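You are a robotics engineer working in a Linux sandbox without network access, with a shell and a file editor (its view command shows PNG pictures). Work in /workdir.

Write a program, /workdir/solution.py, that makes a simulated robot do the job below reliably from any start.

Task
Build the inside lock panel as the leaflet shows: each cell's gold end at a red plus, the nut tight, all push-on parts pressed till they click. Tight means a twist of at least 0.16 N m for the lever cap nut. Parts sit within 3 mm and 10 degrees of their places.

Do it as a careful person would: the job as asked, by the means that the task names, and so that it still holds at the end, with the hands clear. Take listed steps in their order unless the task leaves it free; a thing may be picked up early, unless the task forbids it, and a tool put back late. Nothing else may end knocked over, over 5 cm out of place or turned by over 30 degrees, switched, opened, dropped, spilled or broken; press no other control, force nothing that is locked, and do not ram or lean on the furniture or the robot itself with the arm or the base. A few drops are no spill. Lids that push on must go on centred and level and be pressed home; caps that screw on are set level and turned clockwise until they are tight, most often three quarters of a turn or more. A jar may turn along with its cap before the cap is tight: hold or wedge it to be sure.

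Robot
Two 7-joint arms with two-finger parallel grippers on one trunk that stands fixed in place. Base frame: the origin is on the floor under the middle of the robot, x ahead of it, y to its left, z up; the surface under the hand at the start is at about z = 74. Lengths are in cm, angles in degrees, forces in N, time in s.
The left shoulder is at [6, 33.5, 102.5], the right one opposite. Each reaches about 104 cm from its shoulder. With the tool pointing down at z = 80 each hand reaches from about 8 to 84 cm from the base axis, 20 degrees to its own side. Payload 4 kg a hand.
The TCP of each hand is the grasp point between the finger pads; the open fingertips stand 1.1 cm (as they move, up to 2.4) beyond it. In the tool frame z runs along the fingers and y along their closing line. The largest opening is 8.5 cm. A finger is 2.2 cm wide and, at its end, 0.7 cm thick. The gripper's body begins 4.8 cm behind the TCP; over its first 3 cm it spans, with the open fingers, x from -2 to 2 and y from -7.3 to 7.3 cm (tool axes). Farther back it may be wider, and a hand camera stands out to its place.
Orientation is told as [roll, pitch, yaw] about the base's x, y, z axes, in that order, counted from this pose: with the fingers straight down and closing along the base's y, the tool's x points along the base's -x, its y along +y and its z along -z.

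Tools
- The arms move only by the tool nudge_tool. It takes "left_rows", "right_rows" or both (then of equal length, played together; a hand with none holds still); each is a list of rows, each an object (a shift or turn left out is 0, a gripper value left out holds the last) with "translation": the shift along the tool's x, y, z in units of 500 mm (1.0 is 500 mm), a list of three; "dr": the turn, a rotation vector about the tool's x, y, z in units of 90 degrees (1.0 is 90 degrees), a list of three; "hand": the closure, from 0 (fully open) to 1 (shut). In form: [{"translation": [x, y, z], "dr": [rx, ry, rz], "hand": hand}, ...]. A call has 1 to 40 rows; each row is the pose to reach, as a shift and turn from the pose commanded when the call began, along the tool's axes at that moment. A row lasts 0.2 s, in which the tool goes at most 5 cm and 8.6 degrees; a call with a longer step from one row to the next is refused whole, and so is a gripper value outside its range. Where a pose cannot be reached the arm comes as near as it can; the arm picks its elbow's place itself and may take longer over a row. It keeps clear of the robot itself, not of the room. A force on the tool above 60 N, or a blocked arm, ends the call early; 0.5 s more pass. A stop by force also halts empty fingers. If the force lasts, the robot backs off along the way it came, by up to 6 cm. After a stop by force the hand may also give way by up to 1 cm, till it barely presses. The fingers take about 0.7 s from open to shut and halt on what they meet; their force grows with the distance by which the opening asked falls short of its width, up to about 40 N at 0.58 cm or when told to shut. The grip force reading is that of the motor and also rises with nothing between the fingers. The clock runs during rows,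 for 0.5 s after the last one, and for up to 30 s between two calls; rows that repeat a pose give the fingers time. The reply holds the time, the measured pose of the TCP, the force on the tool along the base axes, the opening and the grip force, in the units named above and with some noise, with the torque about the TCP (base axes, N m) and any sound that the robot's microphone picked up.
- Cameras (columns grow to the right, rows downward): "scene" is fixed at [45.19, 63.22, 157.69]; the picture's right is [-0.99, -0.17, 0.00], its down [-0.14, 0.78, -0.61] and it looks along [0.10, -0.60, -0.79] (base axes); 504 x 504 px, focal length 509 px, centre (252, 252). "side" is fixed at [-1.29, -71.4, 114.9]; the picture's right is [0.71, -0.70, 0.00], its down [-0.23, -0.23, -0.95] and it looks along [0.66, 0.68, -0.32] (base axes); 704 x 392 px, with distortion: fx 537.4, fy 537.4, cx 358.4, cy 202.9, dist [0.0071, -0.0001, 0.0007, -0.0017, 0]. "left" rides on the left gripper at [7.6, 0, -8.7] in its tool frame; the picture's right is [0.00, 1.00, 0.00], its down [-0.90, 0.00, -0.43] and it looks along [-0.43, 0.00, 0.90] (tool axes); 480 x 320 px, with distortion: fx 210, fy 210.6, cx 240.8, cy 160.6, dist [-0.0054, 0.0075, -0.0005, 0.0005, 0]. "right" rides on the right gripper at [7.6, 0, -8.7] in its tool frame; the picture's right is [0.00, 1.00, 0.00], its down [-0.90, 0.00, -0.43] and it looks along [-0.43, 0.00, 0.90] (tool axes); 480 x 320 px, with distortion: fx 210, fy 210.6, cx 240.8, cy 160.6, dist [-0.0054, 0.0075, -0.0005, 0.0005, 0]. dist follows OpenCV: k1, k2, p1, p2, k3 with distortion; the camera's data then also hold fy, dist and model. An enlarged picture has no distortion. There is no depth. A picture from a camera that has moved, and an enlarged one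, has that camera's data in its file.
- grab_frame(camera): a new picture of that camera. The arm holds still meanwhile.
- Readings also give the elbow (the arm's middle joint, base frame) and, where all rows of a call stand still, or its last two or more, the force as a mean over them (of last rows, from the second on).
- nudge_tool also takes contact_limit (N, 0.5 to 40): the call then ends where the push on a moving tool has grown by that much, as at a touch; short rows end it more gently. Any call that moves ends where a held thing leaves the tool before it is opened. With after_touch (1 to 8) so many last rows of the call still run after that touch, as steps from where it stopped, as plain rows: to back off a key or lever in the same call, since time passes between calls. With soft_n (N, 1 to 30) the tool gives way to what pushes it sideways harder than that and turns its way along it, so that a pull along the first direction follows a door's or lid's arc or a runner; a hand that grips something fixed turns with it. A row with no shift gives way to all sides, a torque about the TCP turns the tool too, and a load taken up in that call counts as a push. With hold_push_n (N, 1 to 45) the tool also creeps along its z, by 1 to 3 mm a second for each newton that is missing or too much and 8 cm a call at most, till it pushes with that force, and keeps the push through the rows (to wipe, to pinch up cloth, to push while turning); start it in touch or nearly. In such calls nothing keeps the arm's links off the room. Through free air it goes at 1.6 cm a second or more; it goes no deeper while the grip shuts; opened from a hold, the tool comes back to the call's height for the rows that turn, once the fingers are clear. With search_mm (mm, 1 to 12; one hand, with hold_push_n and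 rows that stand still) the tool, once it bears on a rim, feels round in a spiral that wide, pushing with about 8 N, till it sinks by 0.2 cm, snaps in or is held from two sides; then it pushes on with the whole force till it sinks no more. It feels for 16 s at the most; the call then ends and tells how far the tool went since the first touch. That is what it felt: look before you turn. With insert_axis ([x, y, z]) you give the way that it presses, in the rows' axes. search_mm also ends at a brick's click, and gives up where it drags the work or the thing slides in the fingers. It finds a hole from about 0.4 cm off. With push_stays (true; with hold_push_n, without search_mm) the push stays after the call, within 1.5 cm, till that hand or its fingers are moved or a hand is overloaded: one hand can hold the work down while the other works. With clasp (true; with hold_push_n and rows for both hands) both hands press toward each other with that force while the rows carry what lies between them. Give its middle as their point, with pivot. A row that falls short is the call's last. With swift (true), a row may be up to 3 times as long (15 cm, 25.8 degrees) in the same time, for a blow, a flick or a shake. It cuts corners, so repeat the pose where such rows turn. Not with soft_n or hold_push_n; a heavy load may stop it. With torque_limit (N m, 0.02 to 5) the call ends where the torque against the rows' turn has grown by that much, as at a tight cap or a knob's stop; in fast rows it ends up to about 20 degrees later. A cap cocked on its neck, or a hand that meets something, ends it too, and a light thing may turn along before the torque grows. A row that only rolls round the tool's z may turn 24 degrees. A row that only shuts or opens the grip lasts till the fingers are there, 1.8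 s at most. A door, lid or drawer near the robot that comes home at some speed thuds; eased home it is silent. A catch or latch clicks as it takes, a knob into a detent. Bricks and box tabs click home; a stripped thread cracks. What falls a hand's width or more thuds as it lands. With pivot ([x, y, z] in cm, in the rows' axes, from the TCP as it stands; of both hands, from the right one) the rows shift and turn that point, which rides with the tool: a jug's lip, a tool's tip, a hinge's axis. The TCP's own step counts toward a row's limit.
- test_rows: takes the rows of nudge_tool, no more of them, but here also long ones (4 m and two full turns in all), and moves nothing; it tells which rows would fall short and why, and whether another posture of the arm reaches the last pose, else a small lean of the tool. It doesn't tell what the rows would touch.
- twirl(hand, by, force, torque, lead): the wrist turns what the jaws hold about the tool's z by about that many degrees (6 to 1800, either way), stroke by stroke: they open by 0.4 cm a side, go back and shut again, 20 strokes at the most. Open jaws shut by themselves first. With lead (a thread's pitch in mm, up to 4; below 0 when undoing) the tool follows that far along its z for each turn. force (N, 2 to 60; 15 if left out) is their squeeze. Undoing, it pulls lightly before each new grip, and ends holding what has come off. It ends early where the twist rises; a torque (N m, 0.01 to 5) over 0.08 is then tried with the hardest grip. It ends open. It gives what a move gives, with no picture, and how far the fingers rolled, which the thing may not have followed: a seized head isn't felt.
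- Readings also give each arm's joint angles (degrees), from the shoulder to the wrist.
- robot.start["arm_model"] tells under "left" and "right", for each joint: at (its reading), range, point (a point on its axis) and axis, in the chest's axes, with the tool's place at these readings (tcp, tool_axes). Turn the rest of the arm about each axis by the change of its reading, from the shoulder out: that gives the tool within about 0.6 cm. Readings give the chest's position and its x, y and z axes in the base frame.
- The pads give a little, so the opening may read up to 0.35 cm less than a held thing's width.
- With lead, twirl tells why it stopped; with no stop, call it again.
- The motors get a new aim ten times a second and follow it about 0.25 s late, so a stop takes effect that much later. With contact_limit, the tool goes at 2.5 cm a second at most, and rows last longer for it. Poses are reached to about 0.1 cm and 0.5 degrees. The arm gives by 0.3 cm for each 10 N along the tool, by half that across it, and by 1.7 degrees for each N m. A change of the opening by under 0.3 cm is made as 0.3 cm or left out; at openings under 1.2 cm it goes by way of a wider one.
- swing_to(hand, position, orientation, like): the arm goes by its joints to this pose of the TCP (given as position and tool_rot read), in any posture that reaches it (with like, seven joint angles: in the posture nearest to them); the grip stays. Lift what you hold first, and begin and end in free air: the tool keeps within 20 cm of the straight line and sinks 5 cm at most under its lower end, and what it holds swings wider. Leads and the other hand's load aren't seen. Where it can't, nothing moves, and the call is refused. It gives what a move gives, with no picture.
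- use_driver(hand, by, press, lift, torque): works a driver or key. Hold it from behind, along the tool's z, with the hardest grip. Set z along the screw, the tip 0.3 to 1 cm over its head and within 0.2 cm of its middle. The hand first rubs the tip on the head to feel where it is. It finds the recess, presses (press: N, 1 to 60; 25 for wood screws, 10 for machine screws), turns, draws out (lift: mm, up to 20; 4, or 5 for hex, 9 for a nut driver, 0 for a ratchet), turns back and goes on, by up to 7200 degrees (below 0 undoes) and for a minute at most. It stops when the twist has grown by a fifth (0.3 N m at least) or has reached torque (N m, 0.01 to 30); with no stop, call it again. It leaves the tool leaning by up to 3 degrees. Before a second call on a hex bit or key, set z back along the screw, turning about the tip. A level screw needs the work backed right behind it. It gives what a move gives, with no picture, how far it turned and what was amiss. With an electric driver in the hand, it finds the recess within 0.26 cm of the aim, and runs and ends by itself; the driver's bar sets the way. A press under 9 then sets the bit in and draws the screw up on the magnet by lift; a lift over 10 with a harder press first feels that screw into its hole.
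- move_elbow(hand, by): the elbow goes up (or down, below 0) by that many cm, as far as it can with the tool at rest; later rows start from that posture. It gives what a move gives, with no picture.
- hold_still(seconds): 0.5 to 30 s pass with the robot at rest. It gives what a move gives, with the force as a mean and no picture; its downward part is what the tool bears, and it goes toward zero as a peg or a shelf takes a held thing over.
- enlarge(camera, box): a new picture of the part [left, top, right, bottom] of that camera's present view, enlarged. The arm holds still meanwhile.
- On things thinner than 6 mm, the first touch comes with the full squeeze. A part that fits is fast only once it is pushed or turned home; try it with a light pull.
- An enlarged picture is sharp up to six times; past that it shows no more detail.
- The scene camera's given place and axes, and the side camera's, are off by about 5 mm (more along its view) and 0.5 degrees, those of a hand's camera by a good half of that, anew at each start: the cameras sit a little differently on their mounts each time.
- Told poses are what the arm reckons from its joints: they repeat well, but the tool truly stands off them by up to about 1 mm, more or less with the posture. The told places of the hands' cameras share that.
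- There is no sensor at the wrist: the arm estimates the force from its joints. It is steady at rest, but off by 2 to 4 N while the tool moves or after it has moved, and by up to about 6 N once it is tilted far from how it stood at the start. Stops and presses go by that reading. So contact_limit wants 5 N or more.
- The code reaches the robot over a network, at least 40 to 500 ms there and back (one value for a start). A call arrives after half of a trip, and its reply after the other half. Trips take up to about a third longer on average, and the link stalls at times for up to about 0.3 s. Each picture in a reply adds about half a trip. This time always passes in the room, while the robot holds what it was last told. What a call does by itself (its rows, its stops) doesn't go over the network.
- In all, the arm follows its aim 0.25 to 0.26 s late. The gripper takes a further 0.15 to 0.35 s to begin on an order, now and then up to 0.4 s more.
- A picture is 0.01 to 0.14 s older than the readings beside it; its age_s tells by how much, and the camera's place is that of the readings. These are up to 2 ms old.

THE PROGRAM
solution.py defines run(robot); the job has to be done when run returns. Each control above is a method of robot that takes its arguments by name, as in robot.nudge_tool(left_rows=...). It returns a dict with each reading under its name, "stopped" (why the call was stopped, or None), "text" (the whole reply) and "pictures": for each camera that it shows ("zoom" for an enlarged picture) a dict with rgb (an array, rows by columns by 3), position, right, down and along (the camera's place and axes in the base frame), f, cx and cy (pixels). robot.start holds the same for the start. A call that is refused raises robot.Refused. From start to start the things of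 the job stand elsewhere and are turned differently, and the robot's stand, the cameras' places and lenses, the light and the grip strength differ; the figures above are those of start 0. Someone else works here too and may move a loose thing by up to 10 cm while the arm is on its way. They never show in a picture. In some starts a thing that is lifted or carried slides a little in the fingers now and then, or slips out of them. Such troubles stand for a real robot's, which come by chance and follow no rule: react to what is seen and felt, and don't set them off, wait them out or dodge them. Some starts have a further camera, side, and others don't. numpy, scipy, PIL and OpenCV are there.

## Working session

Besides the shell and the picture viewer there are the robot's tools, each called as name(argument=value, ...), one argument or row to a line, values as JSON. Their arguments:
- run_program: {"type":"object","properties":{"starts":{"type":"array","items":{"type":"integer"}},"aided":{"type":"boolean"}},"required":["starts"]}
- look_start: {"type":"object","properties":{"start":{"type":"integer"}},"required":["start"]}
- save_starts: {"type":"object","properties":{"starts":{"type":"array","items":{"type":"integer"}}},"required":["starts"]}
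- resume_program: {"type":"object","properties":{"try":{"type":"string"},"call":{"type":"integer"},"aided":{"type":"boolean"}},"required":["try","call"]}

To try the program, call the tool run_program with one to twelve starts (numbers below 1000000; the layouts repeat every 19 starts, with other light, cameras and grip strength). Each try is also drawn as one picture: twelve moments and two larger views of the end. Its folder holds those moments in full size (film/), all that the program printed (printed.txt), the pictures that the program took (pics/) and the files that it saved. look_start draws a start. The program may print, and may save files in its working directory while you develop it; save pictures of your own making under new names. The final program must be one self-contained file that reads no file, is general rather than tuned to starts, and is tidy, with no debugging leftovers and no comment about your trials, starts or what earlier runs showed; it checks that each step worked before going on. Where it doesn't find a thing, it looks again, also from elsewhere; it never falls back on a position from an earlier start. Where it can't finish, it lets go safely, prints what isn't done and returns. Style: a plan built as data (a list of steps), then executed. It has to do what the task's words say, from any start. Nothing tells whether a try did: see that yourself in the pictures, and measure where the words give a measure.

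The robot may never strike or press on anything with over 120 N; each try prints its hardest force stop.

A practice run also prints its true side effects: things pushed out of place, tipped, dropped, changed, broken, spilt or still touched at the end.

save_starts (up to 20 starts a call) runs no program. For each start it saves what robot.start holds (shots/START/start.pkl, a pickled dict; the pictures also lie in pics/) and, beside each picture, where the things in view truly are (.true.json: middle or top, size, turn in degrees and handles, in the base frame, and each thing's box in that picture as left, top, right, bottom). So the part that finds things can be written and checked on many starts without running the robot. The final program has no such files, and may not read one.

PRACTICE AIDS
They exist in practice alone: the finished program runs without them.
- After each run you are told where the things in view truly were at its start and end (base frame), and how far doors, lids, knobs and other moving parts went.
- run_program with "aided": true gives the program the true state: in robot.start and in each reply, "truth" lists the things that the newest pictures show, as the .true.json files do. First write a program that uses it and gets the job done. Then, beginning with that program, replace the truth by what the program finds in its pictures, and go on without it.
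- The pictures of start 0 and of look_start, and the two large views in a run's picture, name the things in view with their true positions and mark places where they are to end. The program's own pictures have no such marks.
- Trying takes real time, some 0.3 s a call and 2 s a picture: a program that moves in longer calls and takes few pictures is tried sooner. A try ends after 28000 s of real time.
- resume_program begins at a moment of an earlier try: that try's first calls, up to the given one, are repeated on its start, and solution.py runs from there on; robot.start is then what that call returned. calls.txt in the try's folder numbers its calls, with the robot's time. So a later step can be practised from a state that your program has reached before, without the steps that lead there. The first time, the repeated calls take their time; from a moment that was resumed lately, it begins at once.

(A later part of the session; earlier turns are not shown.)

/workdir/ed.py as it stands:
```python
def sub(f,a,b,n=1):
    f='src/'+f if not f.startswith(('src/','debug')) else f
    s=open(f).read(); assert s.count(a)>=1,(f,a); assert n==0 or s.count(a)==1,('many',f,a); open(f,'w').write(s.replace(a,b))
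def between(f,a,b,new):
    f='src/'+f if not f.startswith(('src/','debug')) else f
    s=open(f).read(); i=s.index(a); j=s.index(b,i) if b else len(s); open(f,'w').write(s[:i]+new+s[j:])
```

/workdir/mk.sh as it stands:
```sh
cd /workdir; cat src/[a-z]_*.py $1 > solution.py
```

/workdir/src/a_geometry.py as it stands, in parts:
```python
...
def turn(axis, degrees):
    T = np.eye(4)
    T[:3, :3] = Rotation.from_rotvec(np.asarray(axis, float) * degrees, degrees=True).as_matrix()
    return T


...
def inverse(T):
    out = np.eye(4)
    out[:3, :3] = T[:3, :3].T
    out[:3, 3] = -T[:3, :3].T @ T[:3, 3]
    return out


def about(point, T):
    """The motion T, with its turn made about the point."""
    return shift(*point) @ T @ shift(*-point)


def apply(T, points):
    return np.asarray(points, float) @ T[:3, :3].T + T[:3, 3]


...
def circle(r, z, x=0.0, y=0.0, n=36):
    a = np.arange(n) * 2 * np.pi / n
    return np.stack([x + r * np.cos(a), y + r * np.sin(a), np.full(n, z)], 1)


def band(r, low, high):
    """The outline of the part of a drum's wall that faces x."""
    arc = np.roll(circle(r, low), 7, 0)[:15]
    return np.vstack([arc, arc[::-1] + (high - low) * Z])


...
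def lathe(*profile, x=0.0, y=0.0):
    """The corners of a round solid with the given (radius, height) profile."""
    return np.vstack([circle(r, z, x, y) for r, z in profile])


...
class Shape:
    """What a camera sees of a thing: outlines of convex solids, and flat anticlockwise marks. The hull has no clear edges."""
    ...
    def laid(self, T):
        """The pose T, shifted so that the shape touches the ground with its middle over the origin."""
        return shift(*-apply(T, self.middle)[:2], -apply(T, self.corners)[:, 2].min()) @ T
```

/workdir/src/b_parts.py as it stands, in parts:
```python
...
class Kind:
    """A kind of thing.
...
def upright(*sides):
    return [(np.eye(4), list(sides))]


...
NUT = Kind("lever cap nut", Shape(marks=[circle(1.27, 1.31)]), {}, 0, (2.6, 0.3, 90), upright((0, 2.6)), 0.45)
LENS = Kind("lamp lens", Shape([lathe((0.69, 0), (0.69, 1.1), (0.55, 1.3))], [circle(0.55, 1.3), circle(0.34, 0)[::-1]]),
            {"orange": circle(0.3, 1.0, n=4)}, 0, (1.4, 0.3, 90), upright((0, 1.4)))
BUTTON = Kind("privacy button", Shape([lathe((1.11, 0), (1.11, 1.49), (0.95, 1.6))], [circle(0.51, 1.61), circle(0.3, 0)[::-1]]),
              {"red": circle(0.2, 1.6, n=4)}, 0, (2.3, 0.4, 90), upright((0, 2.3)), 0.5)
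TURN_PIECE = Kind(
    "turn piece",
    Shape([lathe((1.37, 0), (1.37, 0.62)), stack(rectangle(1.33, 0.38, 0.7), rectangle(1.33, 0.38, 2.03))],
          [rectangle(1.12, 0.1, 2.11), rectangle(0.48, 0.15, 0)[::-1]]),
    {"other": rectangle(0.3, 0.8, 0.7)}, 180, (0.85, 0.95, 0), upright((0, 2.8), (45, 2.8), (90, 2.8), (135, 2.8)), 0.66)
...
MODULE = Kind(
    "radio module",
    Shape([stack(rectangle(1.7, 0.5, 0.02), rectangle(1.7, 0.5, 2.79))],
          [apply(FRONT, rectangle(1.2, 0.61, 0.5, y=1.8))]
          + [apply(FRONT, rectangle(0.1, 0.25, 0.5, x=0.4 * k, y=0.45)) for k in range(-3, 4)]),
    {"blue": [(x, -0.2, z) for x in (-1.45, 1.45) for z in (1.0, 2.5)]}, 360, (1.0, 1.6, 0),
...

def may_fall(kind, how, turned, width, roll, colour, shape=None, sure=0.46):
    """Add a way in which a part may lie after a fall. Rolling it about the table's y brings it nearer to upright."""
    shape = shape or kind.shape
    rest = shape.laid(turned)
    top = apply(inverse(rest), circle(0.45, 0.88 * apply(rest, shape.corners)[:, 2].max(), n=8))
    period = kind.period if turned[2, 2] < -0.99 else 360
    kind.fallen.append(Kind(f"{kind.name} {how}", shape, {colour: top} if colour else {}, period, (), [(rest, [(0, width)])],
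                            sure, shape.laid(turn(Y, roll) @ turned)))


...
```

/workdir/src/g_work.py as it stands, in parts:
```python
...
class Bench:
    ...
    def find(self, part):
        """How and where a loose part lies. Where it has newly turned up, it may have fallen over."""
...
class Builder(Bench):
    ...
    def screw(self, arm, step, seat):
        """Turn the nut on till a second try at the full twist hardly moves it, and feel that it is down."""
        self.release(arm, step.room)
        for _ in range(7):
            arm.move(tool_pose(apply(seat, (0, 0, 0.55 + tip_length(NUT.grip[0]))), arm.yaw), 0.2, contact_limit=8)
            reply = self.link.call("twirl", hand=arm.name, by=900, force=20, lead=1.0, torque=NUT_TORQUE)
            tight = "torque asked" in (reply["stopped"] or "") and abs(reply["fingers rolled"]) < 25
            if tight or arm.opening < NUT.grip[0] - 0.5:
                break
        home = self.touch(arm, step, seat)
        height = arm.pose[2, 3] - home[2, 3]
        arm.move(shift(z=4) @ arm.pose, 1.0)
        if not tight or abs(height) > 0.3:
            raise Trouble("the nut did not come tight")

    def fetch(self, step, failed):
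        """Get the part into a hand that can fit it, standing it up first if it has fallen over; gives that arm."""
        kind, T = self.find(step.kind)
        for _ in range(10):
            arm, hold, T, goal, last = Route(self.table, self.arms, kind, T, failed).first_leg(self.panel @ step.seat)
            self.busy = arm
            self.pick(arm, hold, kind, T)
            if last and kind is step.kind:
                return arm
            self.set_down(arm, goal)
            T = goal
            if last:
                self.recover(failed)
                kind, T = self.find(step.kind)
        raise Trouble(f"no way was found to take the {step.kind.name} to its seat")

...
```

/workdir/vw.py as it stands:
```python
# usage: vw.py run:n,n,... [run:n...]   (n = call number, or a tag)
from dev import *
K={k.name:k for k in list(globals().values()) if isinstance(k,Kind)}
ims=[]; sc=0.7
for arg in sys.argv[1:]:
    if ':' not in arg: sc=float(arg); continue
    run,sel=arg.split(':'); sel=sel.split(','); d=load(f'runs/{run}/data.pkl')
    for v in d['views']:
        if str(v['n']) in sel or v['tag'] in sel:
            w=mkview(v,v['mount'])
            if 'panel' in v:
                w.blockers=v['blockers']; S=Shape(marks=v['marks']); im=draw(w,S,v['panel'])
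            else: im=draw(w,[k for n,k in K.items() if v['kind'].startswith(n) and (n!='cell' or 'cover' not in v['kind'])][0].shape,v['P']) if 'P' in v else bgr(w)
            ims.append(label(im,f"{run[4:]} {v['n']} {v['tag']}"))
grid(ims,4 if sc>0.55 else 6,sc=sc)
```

```bash
cd /workdir; cat > /tmp/e.py <<'E'
from ed import *
between('b_parts.py','def may_fall(',None,'''def may_fall(kind, how, turned, roll, colour, shape=None, sure=0.46):
    """Add a way in which a part may lie after a fall. Rolling it about the table's y brings it nearer to upright."""
    shape = shape or kind.shape
    rest = shape.laid(turned)
    length, width, height = np.ptp(apply(rest, shape.corners), axis=0)
    probes = {colour: apply(inverse(rest), circle(0.45, 0.88 * height, n=8))} if colour else {}
    period = kind.period if turned[2, 2] < -0.99 else 360
    kind.fallen.append(Kind(f"{kind.name} {how}", shape, probes, period, (), [(rest, [(0, width), (90, length)])],
                            sure, shape.laid(turn(Y, roll) @ turned)))


ON_SIDE, ON_TOP = turn(Y, -90), turn(Y, 180)
NUT_HULL = [lathe((0.92, 0), (1.31, 0.3), (1.31, 1.4))]
NUT_SIDE = Shape(marks=[band(1.32, 0.3, 1.4), band(0.92, 0, 0.01)], hull=NUT_HULL)
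NUT_UNDERSIDE = Shape(marks=[circle(r, z)[::-1] for r, z in ((0.33, 0), (0.92, 0), (1.27, 0.33))], hull=NUT_HULL)
may_fall(LENS, "on its side", ON_SIDE, 75, "orange")
may_fall(LENS, "upside down", ON_TOP, 75, "orange")
may_fall(BUTTON, "on its side", ON_SIDE, 75, "other")
may_fall(BUTTON, "upside down", ON_TOP, 75, "other", sure=0.35)
may_fall(NUT, "on its side", ON_SIDE, 75, None, NUT_SIDE, 0.68)
may_fall(NUT, "upside down", ON_TOP, 90, None, NUT_UNDERSIDE, 0.62)
may_fall(TURN_PIECE, "on its side", turn(Y, -122) @ turn(Z, 90), 90, "other")
may_fall(TURN_PIECE, "on its end", ON_SIDE, 75, "other")
may_fall(MODULE, "on a long edge", turn(Z, 90), 90, "blue", Shape(MODULE.shape.solids))
may_fall(MODULE, "on a short edge", turn(X, 90) @ turn(Z, 90), 90, "blue", Shape(MODULE.shape.solids))
''')
sub('g_work.py','''                kind, T = self.find(step.kind)
        raise''','''                kind, T = self.find(step.kind)
                if kind is not step.kind and T[:2, 2] @ goal[:2, 2] < -0.5:  # Its two ends look much alike.
                    T = about(apply(T, kind.shape.middle), turn(Z, 180)) @ T
        raise''')
sub('g_work.py','''        for _ in range(7):
            try:''','''        for _ in range(9):
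            try:''')
E
./py /tmp/e.py; ./py n1.py nut 026_start0 027_start0 028_start0 029_start0 | cut -c1-110 | awk '{print $1,$3,$5,$7,$11,$NF}' | column -c 200; sh mk.sh debug.py; ./py -c "import solution"
```

```text
bash: column: command not found
```

run_program(
  starts=[19,20,21,22,23,24,25,26,27,28],
  aided=true,
)

```text
start 19: the program ran to its end; ended at 1472 s after 747 calls; force stops 0; side effects: none; picture: runs/030_start19/film.png
truly, at the start (base frame, cm): large trim ring middle [56.0, -0.9, 74.4], turned 81.0 degrees; medium trim ring middle [49.5, 18.9, 74.4], turned 29.0 degrees; small trim ring middle [74.5, 3.6, 74.4], turned -90.0 degrees; paddle lever middle [72.3, 30.4, 75.2], turned 141.0 degrees; battery cell middle [53.7, -15.4, 74.7], turned -114.0 degrees; battery cell middle [45.1, -24.8, 74.7], turned 12.0 degrees; battery cell middle [45.8, -33.1, 74.7], turned -165.0 degrees; battery cell middle [61.5, -31.8, 74.7], turned 9.0 degrees; lever cap nut middle [52.3, 11.9, 74.7], turned 144.0 degrees; turn piece middle [58.3, 24.2, 75.0], turned -163.0 degrees; privacy button middle [61.2, 37.1, 74.8], turned 13.0 degrees; lamp lens middle [60.5, -23.4, 74.6], turned 117.0 degrees; radio module middle [77.2, -15.5, 74.5], turned 127.0 degrees; cell bay cover middle [68.0, -33.7, 74.6], turned 93.0 degrees; cell rest middle [52.5, -32.0, 74.5], turned -90.0 degrees; inside panel shell middle [64.0, 0.0, 78.1], turned -90.0 degrees
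truly, at the end (base frame, cm): large trim ring middle [64.0, 1.2, 77.9], turned -20.0 degrees; medium trim ring middle [64.0, 6.9, 77.9], turned -111.0 degrees; small trim ring middle [64.1, 11.6, 77.9], turned -72.0 degrees; paddle lever middle [59.7, 1.4, 79.5], turned -91.0 degrees; battery cell middle [64.0, -9.1, 76.6], turned 90.0 degrees; battery cell middle [64.0, -10.9, 76.6], turned 90.0 degrees; battery cell middle [64.0, -12.7, 76.6], turned -90.0 degrees; battery cell middle [64.0, -14.6, 76.6], turned 89.0 degrees; lever cap nut middle [64.0, 1.3, 81.4], turned 87.0 degrees; turn piece middle [64.1, 6.9, 79.4], turned -91.0 degrees; privacy button middle [64.1, 11.7, 79.1], turned -87.0 degrees; lamp lens middle [64.1, 15.2, 78.2], turned 78.0 degrees; radio module middle [64.0, -5.7, 76.7], turned -91.0 degrees; cell bay cover middle [63.9, -9.5, 77.9], turned -90.0 degrees; cell rest middle [52.5, -32.0, 74.5], turned -90.0 degrees
Trouble: the cell is not where it was seen.

start 20: the program ran to its end; ended at 1323 s after 689 calls; force stops 0; side effects: none; picture: runs/030_start20/film.png
truly, at the start (base frame, cm): large trim ring middle [48.0, 29.3, 74.4], turned -72.0 degrees; medium trim ring middle [50.0, 39.0, 74.4], turned 8.0 degrees; small trim ring middle [68.7, -5.2, 74.4], turned -87.0 degrees; paddle lever middle [63.6, 20.1, 75.2], turned 87.0 degrees; battery cell middle [41.4, -17.8, 74.7], turned 154.0 degrees; battery cell middle [59.0, -33.1, 74.7], turned 11.0 degrees; battery cell middle [41.0, -40.8, 75.1], turned 87.0 degrees; battery cell middle [54.1, -42.5, 74.7], turned 39.0 degrees; lever cap nut middle [81.7, 26.4, 74.7], turned -125.0 degrees; turn piece middle [43.6, 13.9, 75.0], turned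 -121.0 degrees; privacy button middle [49.4, -18.6, 74.8], turned -46.0 degrees; lamp lens middle [68.9, -14.4, 74.6], turned 104.0 degrees; radio module middle [71.5, 2.5, 74.5], turned -69.0 degrees; cell bay cover middle [70.0, -27.5, 74.6], turned -118.0 degrees; inside panel shell middle [59.0, -5.0, 78.1], turned -90.0 degrees; cell rest middle [46.1, -37.4, 74.5], turned -91.0 degrees
truly, at the end (base frame, cm): large trim ring middle [59.1, -3.7, 77.9], turned -152.0 degrees; medium trim ring middle [59.1, 1.9, 77.9], turned -92.0 degrees; small trim ring middle [59.1, 6.7, 77.9], turned -27.0 degrees; paddle lever middle [54.8, -3.6, 79.5], turned -91.0 degrees; battery cell middle [59.1, -17.7, 76.6], turned -90.0 degrees; battery cell middle [59.1, -19.5, 76.6], turned 90.0 degrees; battery cell middle [59.1, -14.0, 76.6], turned -90.0 degrees; battery cell middle [59.1, -15.8, 76.6], turned 90.0 degrees; lever cap nut middle [59.1, -3.7, 81.4], turned -125.0 degrees; turn piece middle [59.1, 1.9, 79.4], turned -90.0 degrees; privacy button middle [59.1, 6.7, 79.1], turned 34.0 degrees; lamp lens middle [59.1, 10.2, 78.2], turned -176.0 degrees; radio module middle [59.0, -10.7, 76.7], turned -89.0 degrees; cell bay cover middle [59.0, -14.5, 77.9], turned -90.0 degrees; cell rest middle [46.1, -37.4, 74.5], turned -91.0 degrees

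start 21: the program ran to its end; ended at 1396 s after 731 calls; force stops 0; side effects: none; picture: runs/030_start21/film.png
truly, at the start (base frame, cm): large trim ring middle [50.5, 31.2, 74.4], turned -106.0 degrees; medium trim ring middle [64.8, 17.6, 74.4], turned -98.0 degrees; small trim ring middle [58.4, 26.8, 74.4], turned 14.0 degrees; paddle lever middle [45.5, 19.1, 75.2], turned 0.0 degrees; battery cell middle [41.5, -23.0, 74.7], turned -154.0 degrees; battery cell middle [41.1, -30.8, 74.7], turned 164.0 degrees; battery cell middle [45.6, -48.8, 75.3], turned 90.0 degrees; battery cell middle [40.5, -55.4, 74.7], turned 53.0 degrees; lever cap nut middle [72.4, 6.1, 74.7], turned -136.0 degrees; turn piece middle [48.6, -24.1, 75.0], turned 19.0 degrees; privacy button middle [70.7, -12.2, 74.8], turned -51.0 degrees; lamp lens middle [46.5, -5.8, 74.6], turned 43.0 degrees; radio module middle [45.6, 6.4, 74.5], turned -128.0 degrees; cell bay cover middle [54.0, -59.0, 74.6], turned -160.0 degrees; cell rest middle [47.5, -42.0, 74.5], turned -90.0 degrees; inside panel shell middle [59.0, -10.0, 78.1], turned -90.0 degrees
truly, at the end (base frame, cm): large trim ring middle [59.0, -8.7, 77.9], turned 168.0 degrees; medium trim ring middle [59.0, -3.1, 77.9], turned 141.0 degrees; small trim ring middle [59.1, 1.7, 77.9], turned -89.0 degrees; paddle lever middle [54.7, -8.7, 79.5], turned -91.0 degrees; battery cell middle [59.0, -22.8, 76.6], turned -90.0 degrees; battery cell middle [59.0, -20.9, 76.6], turned 90.0 degrees; battery cell middle [59.0, -24.5, 76.6], turned 90.0 degrees; battery cell middle [59.0, -19.1, 76.6], turned -90.0 degrees; lever cap nut middle [59.0, -8.7, 81.4], turned -128.0 degrees; turn piece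 middle [59.1, -3.1, 79.4], turned 89.0 degrees; privacy button middle [59.1, 1.7, 79.1], turned -11.0 degrees; lamp lens middle [59.1, 5.2, 78.2], turned 102.0 degrees; radio module middle [59.0, -15.7, 76.7], turned -89.0 degrees; cell bay cover middle [58.9, -19.5, 77.9], turned -90.0 degrees; cell rest middle [47.5, -41.9, 74.5], turned -90.0 degrees
Trouble: the cell is not where it was seen.

start 22: the program ran to its end; ended at 1416 s after 752 calls; force stops 0; side effects: none; picture: runs/030_start22/film.png
truly, at the start (base frame, cm): large trim ring middle [63.9, 35.4, 74.4], turned 91.0 degrees; medium trim ring middle [44.9, 23.8, 74.4], turned -135.0 degrees; small trim ring middle [52.4, 37.8, 74.4], turned 113.0 degrees; paddle lever middle [74.3, 42.0, 75.2], turned 65.0 degrees; battery cell middle [47.6, -7.7, 74.7], turned -32.0 degrees; battery cell middle [41.5, -14.7, 74.7], turned 119.0 degrees; battery cell middle [58.0, -33.5, 74.7], turned -80.0 degrees; battery cell middle [41.0, -31.0, 74.7], turned 27.0 degrees; lever cap nut middle [59.0, 28.1, 74.7], turned 147.0 degrees; turn piece middle [54.6, 45.7, 75.0], turned 37.0 degrees; privacy button middle [44.5, 0.6, 74.8], turned -158.0 degrees; lamp lens middle [46.9, 32.1, 74.6], turned -34.0 degrees; radio module middle [76.8, -20.3, 74.5], turned -7.0 degrees; cell bay cover middle [61.4, -24.3, 74.6], turned -90.0 degrees; inside panel shell middle [59.0, 5.0, 78.1], turned -90.0 degrees; cell rest middle [47.5, -27.0, 74.5], turned -90.0 degrees
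truly, at the end (base frame, cm): large trim ring middle [59.0, 6.1, 77.9], turned -8.0 degrees; medium trim ring middle [59.0, 11.7, 77.9], turned 124.0 degrees; small trim ring middle [59.0, 16.5, 77.9], turned -47.0 degrees; paddle lever middle [54.6, 6.2, 79.5], turned -91.0 degrees; battery cell middle [59.0, -7.9, 76.6], turned 90.0 degrees; battery cell middle [59.0, -4.3, 76.6], turned -90.0 degrees; battery cell middle [59.0, -9.7, 76.6], turned 90.0 degrees; battery cell middle [59.0, -6.1, 76.6], turned 90.0 degrees; lever cap nut middle [59.0, 6.1, 81.4], turned 111.0 degrees; turn piece middle [59.0, 11.7, 79.4], turned 89.0 degrees; privacy button middle [59.0, 16.5, 79.1], turned 163.0 degrees; lamp lens middle [59.0, 20.0, 78.2], turned -114.0 degrees; radio module middle [58.9, -0.9, 76.7], turned -90.0 degrees; cell bay cover middle [58.9, -4.7, 77.9], turned -90.0 degrees; cell rest middle [47.5, -27.0, 74.5], turned -90.0 degrees

start 23: the program ran to its end; ended at 387 s after 183 calls; force stops 0; side effects: none; picture: runs/030_start23/film.png
truly, at the start (base frame, cm): large trim ring middle [44.9, 35.0, 74.4], turned 54.0 degrees; medium trim ring middle [40.4, 16.1, 74.4], turned -17.0 degrees; small trim ring middle [37.8, 2.6, 74.4], turned -58.0 degrees; paddle lever middle [59.2, 28.3, 75.2], turned 1.0 degrees; battery cell middle [41.7, -17.4, 74.7], turned -55.0 degrees; battery cell middle [48.4, -31.7, 75.0], turned -87.0 degrees; battery cell middle [33.8, -40.1, 74.7], turned -178.0 degrees; battery cell middle [46.5, -44.3, 75.3], turned -107.0 degrees; lever cap nut middle [55.6, 18.2, 74.7], turned 68.0 degrees; turn piece middle [63.3, -0.3, 75.0], turned -14.0 degrees; privacy button middle [40.4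, 9.8, 74.8], turned 78.0 degrees; lamp lens middle [44.6, -0.9, 74.6], turned 56.0 degrees; radio module middle [65.3, -28.1, 74.5], turned 118.0 degrees; cell bay cover middle [70.7, -40.5, 74.6], turned 121.0 degrees; inside panel shell middle [54.0, -5.0, 78.1], turned -90.0 degrees; cell rest middle [45.1, -40.9, 74.5], turned -78.0 degrees
truly, at the end (base frame, cm): large trim ring middle [44.9, 35.0, 74.4], turned 54.0 degrees; medium trim ring middle [40.4, 16.1, 74.4], turned -17.0 degrees; small trim ring middle [37.8, 2.6, 74.4], turned -58.0 degrees; paddle lever middle [59.2, 28.3, 75.2], turned 1.0 degrees; battery cell middle [41.7, -17.4, 74.7], turned -55.0 degrees; battery cell middle [48.4, -31.7, 75.0], turned -87.0 degrees; battery cell middle [33.8, -40.1, 74.7], turned -178.0 degrees; battery cell middle [46.5, -44.3, 75.3], turned -107.0 degrees; lever cap nut middle [55.6, 18.2, 74.7], turned 68.0 degrees; turn piece middle [63.3, -0.3, 75.0], turned -14.0 degrees; privacy button middle [40.4, 9.8, 74.8], turned 78.0 degrees; lamp lens middle [44.6, -0.9, 74.6], turned 56.0 degrees; radio module middle [66.0, -27.6, 74.5], turned 123.0 degrees; cell bay cover middle [70.7, -40.5, 74.6], turned 121.0 degrees; cell rest middle [45.1, -40.9, 74.5], turned -78.0 degrees
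Trouble: the radio module is not where it was seen.
Trouble: the fingers did not close on the radio module.
Trouble: the radio module is not where it was seen.
Trouble: the radio module is not where it was seen.
Trouble: the radio module is not where it was seen.
Trouble: the radio module is not where it was seen.
Trouble: the radio module is not where it was seen.
Trouble: the fingers did not close on the radio module.
Trouble: the fingers did not close on the radio module.
Stopped, as the radio module could not be fitted. Not fitted: radio module, cell, cell, cell, cell, cell bay cover, large trim ring, medium trim ring, small trim ring, lamp lens, privacy button, turn piece, paddle lever, lever cap nut.

start 24: the program ran to its end; ended at 1582 s after 787 calls; force stops 0; side effects: none; picture: runs/030_start24/film.png
truly, at the start (base frame, cm): large trim ring middle [71.7, 42.8, 74.4], turned 172.0 degrees; medium trim ring middle [52.1, 30.4, 74.4], turned 12.0 degrees; small trim ring middle [62.5, 25.7, 74.4], turned 141.0 degrees; paddle lever middle [46.2, 42.6, 75.2], turned -95.0 degrees; battery cell middle [46.3, -23.0, 75.3], turned 61.0 degrees; battery cell middle [41.9, -28.9, 75.0], turned -100.0 degrees; battery cell middle [41.7, -37.1, 74.7], turned -11.0 degrees; battery cell middle [56.4, -47.8, 74.7], turned 12.0 degrees; lever cap nut middle [47.8, 21.9, 74.7], turned -155.0 degrees; turn piece middle [44.6, 34.6, 75.0], turned 106.0 degrees; privacy button middle [54.0, -23.3, 74.8], turned 15.0 degrees; lamp lens middle [69.9, -7.8, 74.6], turned -106.0 degrees; radio module middle [49.9, -9.8, 74.5], turned -1.0 degrees; cell bay cover middle [64.9, -35.9, 74.6], turned -26.0 degrees; inside panel shell middle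 [59.0, 0.0, 78.1], turned -90.0 degrees; cell rest middle [47.5, -32.0, 74.5], turned -90.0 degrees
truly, at the end (base frame, cm): large trim ring middle [59.0, 1.3, 77.9], turned 92.0 degrees; medium trim ring middle [59.1, 6.9, 77.9], turned -101.0 degrees; small trim ring middle [59.1, 11.7, 77.9], turned 10.0 degrees; paddle lever middle [54.8, 1.3, 79.5], turned -91.0 degrees; battery cell middle [59.2, -9.0, 76.6], turned -90.0 degrees; battery cell middle [59.2, -12.8, 76.6], turned -90.0 degrees; battery cell middle [59.2, -10.9, 76.6], turned 90.0 degrees; battery cell middle [59.2, -14.6, 76.6], turned 90.0 degrees; lever cap nut middle [59.1, 1.3, 81.4], turned 110.0 degrees; turn piece middle [59.1, 6.9, 79.4], turned 90.0 degrees; privacy button middle [59.1, 11.7, 79.1], turned 74.0 degrees; lamp lens middle [59.1, 15.2, 78.2], turned -147.0 degrees; radio module middle [59.1, -5.7, 76.7], turned -89.0 degrees; cell bay cover middle [59.1, -9.5, 77.9], turned 90.0 degrees; cell rest middle [47.5, -32.0, 74.5], turned -90.0 degrees
Trouble: the right hand was stopped on its way: stopped in row 3 (right hand): the held thing left the tool; the commanded pose is now the measured one.

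start 25: the program ran to its end; ended at 1348 s after 701 calls; force stops 0; side effects: none; picture: runs/030_start25/film.png
truly, at the start (base frame, cm): large trim ring middle [54.3, 25.6, 74.4], turned 142.0 degrees; medium trim ring middle [59.1, 44.7, 74.4], turned -145.0 degrees; small trim ring middle [47.1, 13.7, 74.4], turned 154.0 degrees; paddle lever middle [71.2, 36.1, 75.2], turned -138.0 degrees; battery cell middle [52.8, -8.8, 74.7], turned 66.0 degrees; battery cell middle [52.5, -29.7, 75.3], turned -90.0 degrees; battery cell middle [52.9, -37.3, 75.3], turned 178.0 degrees; battery cell middle [60.8, -44.9, 74.7], turned -179.0 degrees; lever cap nut middle [49.5, 8.2, 74.7], turned -151.0 degrees; turn piece middle [80.9, 7.7, 75.0], turned -88.0 degrees; privacy button middle [55.8, -3.2, 74.8], turned 38.0 degrees; lamp lens middle [54.8, -17.9, 74.6], turned 168.0 degrees; radio module middle [49.4, -17.7, 74.5], turned 8.0 degrees; cell bay cover middle [74.8, -32.1, 74.6], turned -147.0 degrees; cell rest middle [52.5, -32.0, 74.5], turned -90.0 degrees; inside panel shell middle [64.0, 0.0, 78.1], turned -90.0 degrees
truly, at the end (base frame, cm): large trim ring middle [64.1, 1.1, 77.9], turned 22.0 degrees; medium trim ring middle [64.1, 6.7, 77.9], turned 134.0 degrees; small trim ring middle [64.1, 11.6, 77.9], turned 34.0 degrees; paddle lever middle [59.7, 1.3, 79.5], turned -91.0 degrees; battery cell middle [64.0, -9.2, 76.6], turned -90.0 degrees; battery cell middle [63.9, -14.6, 76.6], turned 89.0 degrees; battery cell middle [64.0, -12.9, 76.6], turned -91.0 degrees; battery cell middle [64.0, -11.0, 76.6], turned 90.0 degrees; lever cap nut middle [64.0, 1.2, 81.4], turned 179.0 degrees; turn piece middle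 [64.1, 6.8, 79.4], turned -90.0 degrees; privacy button middle [64.1, 11.6, 79.1], turned -43.0 degrees; lamp lens middle [64.1, 15.1, 78.2], turned 108.0 degrees; radio module middle [64.0, -5.8, 76.7], turned -89.0 degrees; cell bay cover middle [63.9, -9.6, 77.9], turned -90.0 degrees; cell rest middle [52.4, -32.0, 74.5], turned -90.0 degrees

start 26: the program ran to its end; ended at 1487 s after 769 calls; force stops 0; side effects: none; picture: runs/030_start26/film.png
truly, at the start (base frame, cm): large trim ring middle [38.8, 43.7, 74.4], turned -112.0 degrees; medium trim ring middle [50.9, 31.3, 74.4], turned 170.0 degrees; small trim ring middle [69.2, 17.9, 74.4], turned -61.0 degrees; paddle lever middle [57.2, 43.6, 75.2], turned 118.0 degrees; battery cell middle [39.2, -14.4, 74.7], turned -129.0 degrees; battery cell middle [36.5, -30.5, 75.0], turned 109.0 degrees; battery cell middle [34.6, -39.8, 74.7], turned -152.0 degrees; battery cell middle [42.8, -43.3, 75.1], turned 166.0 degrees; lever cap nut middle [56.2, 24.2, 74.7], turned -16.0 degrees; turn piece middle [66.6, 34.7, 75.0], turned -81.0 degrees; privacy button middle [38.3, 4.9, 74.8], turned -134.0 degrees; lamp lens middle [43.7, 3.4, 74.6], turned 170.0 degrees; radio module middle [69.6, -4.6, 74.5], turned 175.0 degrees; cell bay cover middle [66.7, -27.3, 74.6], turned -147.0 degrees; inside panel shell middle [54.0, 0.0, 78.1], turned -90.0 degrees; cell rest middle [42.5, -32.8, 74.5], turned -89.0 degrees
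truly, at the end (base frame, cm): large trim ring middle [54.0, 1.2, 77.9], turned 127.0 degrees; medium trim ring middle [54.0, 6.8, 77.9], turned 33.0 degrees; small trim ring middle [54.0, 11.6, 77.9], turned 0.0 degrees; paddle lever middle [49.7, 1.2, 79.5], turned -91.0 degrees; battery cell middle [54.0, -12.9, 76.6], turned -90.0 degrees; battery cell middle [54.0, -10.9, 76.6], turned 90.0 degrees; battery cell middle [53.9, -14.6, 76.6], turned 89.0 degrees; battery cell middle [54.0, -9.1, 76.6], turned -90.0 degrees; lever cap nut middle [54.0, 1.2, 81.4], turned -179.0 degrees; turn piece middle [54.0, 6.8, 79.4], turned -91.0 degrees; privacy button middle [54.0, 11.6, 79.1], turned -134.0 degrees; lamp lens middle [54.1, 15.1, 78.2], turned 50.0 degrees; radio module middle [54.0, -5.8, 76.7], turned -90.0 degrees; cell bay cover middle [53.9, -9.6, 77.9], turned -90.0 degrees; cell rest middle [42.5, -32.8, 74.5], turned -89.0 degrees
Trouble: the turn piece is not where it was seen.

start 27: the program ran to its end; ended at 1515 s after 821 calls; force stops 0; side effects: none; picture: runs/030_start27/film.png
truly, at the start (base frame, cm): large trim ring middle [49.0, 45.9, 74.4], turned 173.0 degrees; medium trim ring middle [39.0, 33.7, 74.4], turned 172.0 degrees; small trim ring middle [33.3, 9.9, 74.4], turned 62.0 degrees; paddle lever middle [65.7, 39.1, 75.2], turned 175.0 degrees; battery cell middle [57.2, -18.1, 74.7], turned 158.0 degrees; battery cell middle [41.2, -22.1, 75.0], turned -52.0 degrees; battery cell middle [48.1, -21.3, 74.7], turned 23.0 degrees; battery cell middle [39.3, -40.5, 74.7], turned -62.0 degrees; lever cap nut middle [58.2, 25.4, 74.7], turned 106.0 degrees; turn piece middle [36.1, 4.1, 75.0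], turned -104.0 degrees; privacy button middle [41.9, 20.6, 74.8], turned 35.0 degrees; lamp lens middle [34.0, 31.2, 74.6], turned 118.0 degrees; radio module middle [35.6, 16.4, 74.5], turned -9.0 degrees; cell bay cover middle [57.7, -30.1, 74.6], turned -80.0 degrees; inside panel shell middle [49.0, 5.0, 78.1], turned -90.0 degrees; trim ring carton middle [87.0, 55.0, 79.0], turned -93.0 degrees
truly, at the end (base frame, cm): large trim ring middle [49.0, 6.2, 77.9], turned 113.0 degrees; medium trim ring middle [49.0, 11.8, 77.9], turned 156.0 degrees; small trim ring middle [49.1, 16.6, 77.9], turned 47.0 degrees; paddle lever middle [44.7, 6.3, 79.5], turned -91.0 degrees; battery cell middle [49.0, -6.0, 76.6], turned 90.0 degrees; battery cell middle [49.0, -7.8, 76.6], turned -90.0 degrees; battery cell middle [49.0, -9.7, 76.6], turned 90.0 degrees; battery cell middle [49.0, -4.2, 76.6], turned -91.0 degrees; lever cap nut middle [49.0, 6.2, 81.4], turned -31.0 degrees; turn piece middle [49.1, 11.8, 79.4], turned -90.0 degrees; privacy button middle [49.1, 16.6, 79.1], turned 135.0 degrees; lamp lens middle [49.1, 20.1, 78.2], turned -2.0 degrees; radio module middle [49.0, -0.8, 76.7], turned -91.0 degrees; cell bay cover middle [48.9, -4.6, 77.9], turned 89.0 degrees; cell rest middle [35.8, -24.1, 74.5], turned -89.0 degrees

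start 28: the program ran to its end; ended at 1661 s after 784 calls; force stops 0; side effects: none; picture: runs/030_start28/film.png
truly, at the start (base frame, cm): large trim ring middle [47.6, 42.9, 74.4], turned 55.0 degrees; medium trim ring middle [27.3, 38.2, 74.4], turned -87.0 degrees; small trim ring middle [55.3, 39.3, 74.4], turned -18.0 degrees; paddle lever middle [56.2, 28.3, 75.2], turned 15.0 degrees; battery cell middle [33.8, -9.4, 74.7], turned 96.0 degrees; battery cell middle [25.3, -15.8, 74.7], turned 160.0 degrees; battery cell middle [42.1, -14.9, 74.7], turned -126.0 degrees; battery cell middle [28.5, -35.5, 74.7], turned 23.0 degrees; lever cap nut middle [43.4, 34.0, 74.7], turned 24.0 degrees; turn piece middle [32.1, -7.3, 75.0], turned 42.0 degrees; privacy button middle [27.4, 15.1, 74.8], turned -162.0 degrees; lamp lens middle [52.3, -0.7, 74.6], turned -126.0 degrees; radio module middle [26.6, 4.4, 74.5], turned -108.0 degrees; cell bay cover middle [55.8, -23.7, 74.6], turned -78.0 degrees; inside panel shell middle [44.0, 10.0, 78.1], turned -90.0 degrees; cell rest middle [32.5, -22.0, 74.5], turned -90.0 degrees
truly, at the end (base frame, cm): large trim ring middle [44.0, 11.2, 77.9], turned -26.0 degrees; medium trim ring middle [44.1, 16.8, 77.9], turned -108.0 degrees; small trim ring middle [44.1, 21.6, 77.9], turned -102.0 degrees; paddle lever middle [39.7, 11.3, 79.5], turned -91.0 degrees; battery cell middle [44.0, -2.7, 76.6], turned 90.0 degrees; battery cell middle [44.0, -1.0, 76.6], turned 90.0 degrees; battery cell middle [44.0, 0.9, 76.6], turned -90.0 degrees; battery cell middle [44.0, -4.6, 76.6], turned 90.0 degrees; lever cap nut middle [44.0, 11.3, 81.4], turned 169.0 degrees; turn piece middle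 [44.1, 16.9, 79.4], turned 90.0 degrees; privacy button middle [44.1, 21.7, 79.1], turned -165.0 degrees; lamp lens middle [44.1, 25.2, 78.2], turned 154.0 degrees; radio module middle [44.0, 4.3, 76.7], turned -90.0 degrees; cell bay cover middle [43.9, 0.5, 77.9], turned 89.0 degrees; cell rest middle [32.5, -22.0, 74.5], turned -90.0 degrees
Trouble: the right hand was stopped on its way: stopped in row 3 (right hand): the held thing left the tool; the commanded pose is now the measured one.
Trouble: the fingers did not get round the cell.
Trouble: the small trim ring has slipped from the fingers.
```

```bash
cd /workdir; awk '$1>=120' runs/030_start23/log.txt | cut -c1-170 | head -70; ./py vw.py 030_start23:confirm 0.5
```

```text
  121.1   RECOVER #58
  121.1   FIND radio module #58
  129.8       recognise radio module #61 [  10.36  -22.33    0.51  -28.03  111.47 -111.55] 0.94
  131.9       triangulate [  10.38  -22.33    0.51  -28.    111.49 -111.56] 0.8
  131.9   route right w 3.4 fits False tilt 35 cost 5.13 to [ -10.24    9.38   -0.01   -0.02   -0.05 -150.04] last False cpu 4.1
  131.9   PICK #63
  138.5     #64 nudge r {} tip [ 13.98 -34.18  12.8 ] F [-0.1, 0.1, -1.0] w 4.52 
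  145.1       confirm #66 [-1.04  0.42  0.  ] 0.0
  145.1     confirm TROUBLE the radio module is not where it was seen
  145.1   pick TROUBLE the radio module is not where it was seen
  145.1   RECOVER #66
  150.6   FIND radio module #70
  154.2       recognise radio module #72 [   8.51  -21.86    0.51  -28.17  111.37 -111.45] 0.85
  154.2       recognise radio module on a long edge #72 [   9.53  -24.34   -0.     -0.02   -0.05 -145.47] 0.37
  154.2       recognise radio module on a short edge #72 [   8.07  -24.62    1.72 -109.89  -30.38 -109.86] 0.0
  156.7       triangulate [   8.55  -21.87    0.51  -28.1   111.42 -111.5 ] 0.85
  156.7   route right w 3.4 fits False tilt 0 cost 0.11 to [-14.    -4.64   0.5  -90.04   0.04  -0.03] last False cpu 4.0
  156.7   PICK #74
  162.7     #75 nudge r {} tip [ 11.74 -27.95  12.74] F [-0.4, -1.6, -1.4] w 4.52 
  164.0       confirm #77 [ 0.05 -0.01  0.  ] 0.73
  170.0     #81 nudge r {'contact_limit': 7} tip [  9.32 -23.04   0.81] F [-0.7, -1.8, -0.2] w 4.52 ['stopped in row 8 (right hand)']
  170.0       confirm #82 [0.19 0.08 0.  ] 0.53
  171.9     #83 nudge r {} tip [  9.36 -23.08   0.74] F [-2.0, -2.5, 3.8] w 0.0 
  171.9   pick TROUBLE the fingers did not close on the radio module
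  171.9   RECOVER #83
  178.5   FIND radio module #88
  181.9       recognise radio module #90 [   8.62  -21.83    0.51  -27.97  111.51 -111.59] 0.84
  181.9       recognise radio module on a long edge #90 [   9.65  -24.28   -0.     -0.02   -0.05 -145.26] 0.39
  181.9       recognise radio module on a short edge #90 [   8.15  -24.54    1.72 -111.3   -28.39 -111.27] 0.0
  184.5       triangulate [   8.63  -21.84    0.51  -28.1   111.42 -111.5 ] 0.84
  184.5   route right w 3.4 fits False tilt 0 cost 0.19 to [ -14.     -1.83    0.5    -0.04 -127.21  127.3 ] last False cpu 4.4
  184.5   PICK #92
  191.1     #93 nudge r {} tip [ 11.77 -27.99  12.77] F [-0.1, 0.0, -1.9] w 4.48 
  200.6       confirm #95 [0.91 0.05 0.  ] 0.0
  200.6     confirm TROUBLE the radio module is not where it was seen
  200.6   pick TROUBLE the radio module is not where it was seen
  200.6   RECOVER #95
  205.6   FIND radio module #99
  208.8       recognise radio module #101 [  10.68  -21.24    0.51  -27.88  111.57 -111.65] 0.92
  208.8       recognise radio module on a long edge #101 [  11.48  -22.86   -0.01   -0.02   -0.05 -151.93] 0.49
  208.8       recognise radio module on a short edge #101 [  10.14  -23.67    1.72 -111.65  -27.89 -111.62] 0.62
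  211.4       triangulate [  10.68  -21.23    0.51  -28.33  111.26 -111.34] 0.72
  211.4       triangulate [  11.6   -23.05   -0.     -0.02   -0.05 -148.09] 0.0
  211.4       triangulate [  10.16  -23.68    1.72 -110.83  -29.06 -110.8 ] 0.0
  211.4   route right w 2.8 fits False tilt 15 cost 4.04 to [ -14.93   31.35    0.48  -29.56  110.4  -110.47] last False cpu 4.1
  211.4   PICK #103
  217.8     #104 nudge r {} tip [ 17.31 -33.28  12.64] F [-0.3, -1.2, -2.5] w 3.88 
  223.2       confirm #106 [-0.39 -1.06  0.  ] 0.59
  228.9     #110 nudge r {'contact_limit': 7} tip [ 10.42 -23.83   0.98] F [-1.2, -0.5, 0.5] w 3.88 ['stopped in row 9 (right hand)']
  228.9       confirm #111 [-0.3  -0.05  0.  ] 0.42
  228.9     confirm TROUBLE the radio module is not where it was seen
  228.9   pick TROUBLE the radio module is not where it was seen
  228.9   RECOVER #111
  235.4   FIND radio module #115
  238.8       recognise radio module #117 [   9.94  -22.57    0.51  -27.71  111.69 -111.77] 0.95
  238.8       recognise radio module on a long edge #117 [ 11.57 -23.35  -0.    -0.02   0.04 117.98] 0.51
  238.8       recognise radio module on a short edge #117 [ 12.21 -24.54   1.72 -47.9  -80.48 -47.84] 0.69
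  241.6       triangulate [   9.95  -22.57    0.51  -27.94  111.53 -111.61] 0.78
  241.6       triangulate [ 11.59 -23.32  -0.    -0.02   0.05 118.46] 0.35
  241.6       triangulate [ 12.24 -24.66   1.72 -50.33 -79.46 -50.27] 0.36
  241.6   route right w 3.4 fits False tilt 0 cost 1.61 to [-14.    -4.64   0.5  -90.04   0.04  -0.03] last False cpu 4.3
  241.6   PICK #119
  248.0     #120 nudge r {} tip [ 12.14 -34.32  12.81] F [0.9, -0.5, -0.7] w 4.48 
  253.8       confirm #122 [-1.05  0.37  0.  ] 0.43
  253.8     confirm TROUBLE the radio module is not where it was seen
  253.8   pick TROUBLE the radio module is not where it was seen
  253.8   RECOVER #122
  258.9   FIND radio module #126
  262.3       recognise radio module #128 [   8.63  -21.82    0.51  -27.89  111.57 -111.64] 0.85
  262.3       recognise radio module on a long edge #128 [   9.66  -24.11   -0.     -0.02   -0.05 -145.77] 0.43
```

View /workdir/view/m.png

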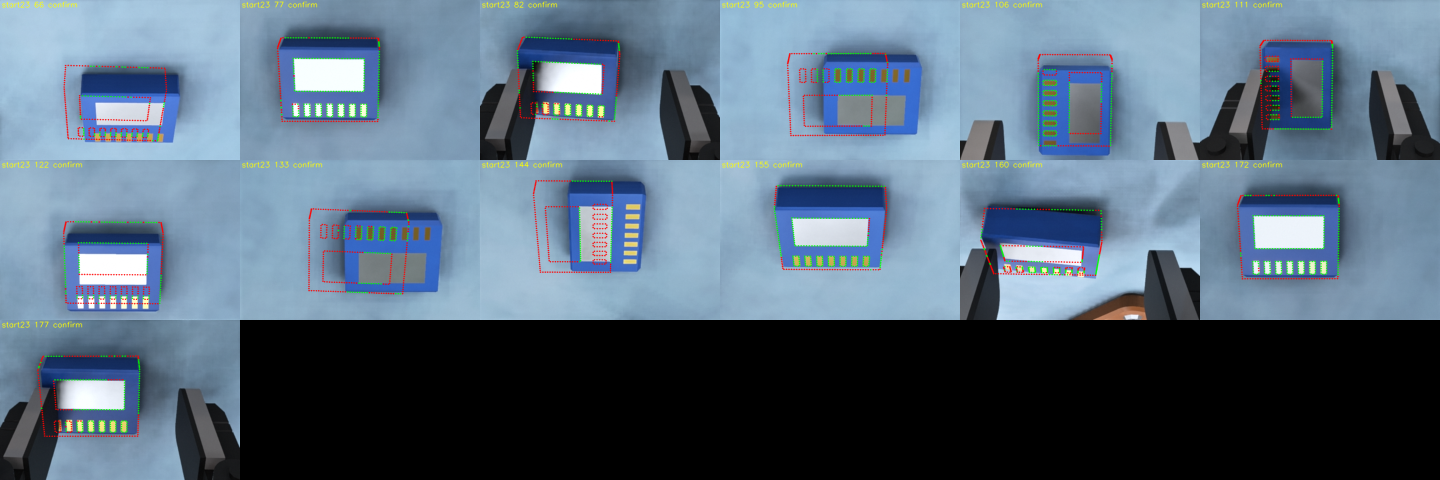

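```bash
cd /workdir; grep -h -E "calibrated|^ *[0-9.]+ +panel" runs/030_start*/log.txt | cut -c1-150; ./py vw.py 030_start23:calibrate,find_panel 0.6
```

```text
   18.2 panel [64.    0.25 74.    0.    0.    0.  ] [-1, 1, -1, 1]
   41.3 calibrated right [63.96 -0.02 73.88  0.01 -0.    0.08] [ 0.18  0.02  0.61 -0.15  0.02 -0.19]
   96.3 calibrated left [64.1   0.07 74.04 -0.04 -0.01 -0.03] [-0.23 -0.3  -0.07  0.26 -0.01 -0.06]
   16.8 panel [59. -5. 74.  0.  0.  0.] [-1, 1, -1, 1]
   39.0 calibrated right [59.04 -4.99 74.02 -0.04  0.    0.05] [-0.    0.05  0.03  0.08  0.14 -0.24]
   93.8 calibrated left [59.   -4.79 73.98 -0.05  0.01 -0.09] [-0.    0.03  0.31 -0.04  0.2   0.09]
   15.9 panel [ 58.75 -10.25  74.     0.     0.     0.  ] [-1, 1, -1, 1]
   38.5 calibrated right [59.02 -9.94 74.04 -0.01  0.   -0.01] [ 0.21 -0.11 -0.69  0.08  0.15 -0.14]
   92.6 calibrated left [58.91 -9.91 73.92  0.01  0.02  0.08] [ 0.17 -0.05 -0.11 -0.02  0.16 -0.06]
   17.5 panel [59.    4.25 74.    0.    0.   -1.58] [-1, 1, -1, 1]
   38.4 calibrated right [59.08  4.9  73.97 -0.03 -0.01 -0.  ] [ 0.02 -0.51 -0.16  0.04  0.07 -0.36]
   88.6 calibrated left [59.01  5.1  74.02 -0.05 -0.01  0.03] [-0.04  0.21  0.28 -0.02 -0.04 -0.1 ]
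   17.3 panel [54.  -5.5 74.   0.   0.   0. ] [-1, 1, -1, 1]
   38.7 calibrated right [54.92 -5.25 74.21  0.04 -0.01  0.04] [ 0.81 -0.03 -0.72 -0.11  0.39 -0.15]
   95.0 calibrated left [54.03 -5.13 74.07 -0.01 -0.01 -0.07] [-0.13  0.14 -0.18  0.07  0.1  -0.1 ]
   19.1 panel [59.   -0.25 74.    0.    0.    0.  ] [-1, 1, -1, 1]
   42.8 calibrated right [58.93 -0.01 74.02 -0.03 -0.   -0.01] [ 0.09 -0.07 -0.24  0.16 -0.34  0.39]
  100.1 calibrated left [59.09  0.07 73.97 -0.05 -0.    0.  ] [-0.13  0.15 -0.1   0.1   0.01  0.08]
   16.6 panel [64.  0. 74.  0.  0.  0.] [-1, 1, -1, 1]
   36.1 calibrated right [63.93  0.09 73.9   0.06  0.01  0.04] [-0.05  0.04  0.13  0.12 -0.05 -0.26]
   89.8 calibrated left [64.16 -0.06 74.03  0.01  0.01  0.02] [ 0.03 -0.12 -0.54  0.24 -0.02  0.19]
   27.2 panel [54.   0.5 74.   0.   0.   0. ] [-1, 1, -1, 1]
   49.3 calibrated right [53.88  0.06 73.96 -0.08 -0.01  0.01] [ 0.14  0.05  0.22 -0.16 -0.43 -0.08]
  103.8 calibrated left [54.15  0.06 73.99  0.01 -0.02  0.02] [-0.    0.02  0.1  -0.17  0.04  0.03]
   26.0 panel [49.25  5.5  74.    0.    0.    0.  ] [-1, 1, -1, 1]
   47.2 calibrated right [49.12  5.06 73.95  0.06 -0.    0.03] [-0.03  0.2  -0.04 -0.05  0.14  0.06]
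   98.7 calibrated left [48.94  5.01 74.02  0.05 -0.    0.01] [ 0.09 -0.23  0.48 -0.08  0.01  0.02]
   28.0 panel [44.   9.5 74.   0.   0.   0. ] [-1, 1, -1, 1]
   51.9 calibrated right [43.97  9.91 74.   -0.01  0.    0.02] [-0.11  0.01 -0.14  0.07  0.27 -0.04]
  108.6 calibrated left [44.07 10.08 73.91 -0.04  0.    0.12] [-0.25 -0.05  0.48 -0.12 -0.08  0.25]
```

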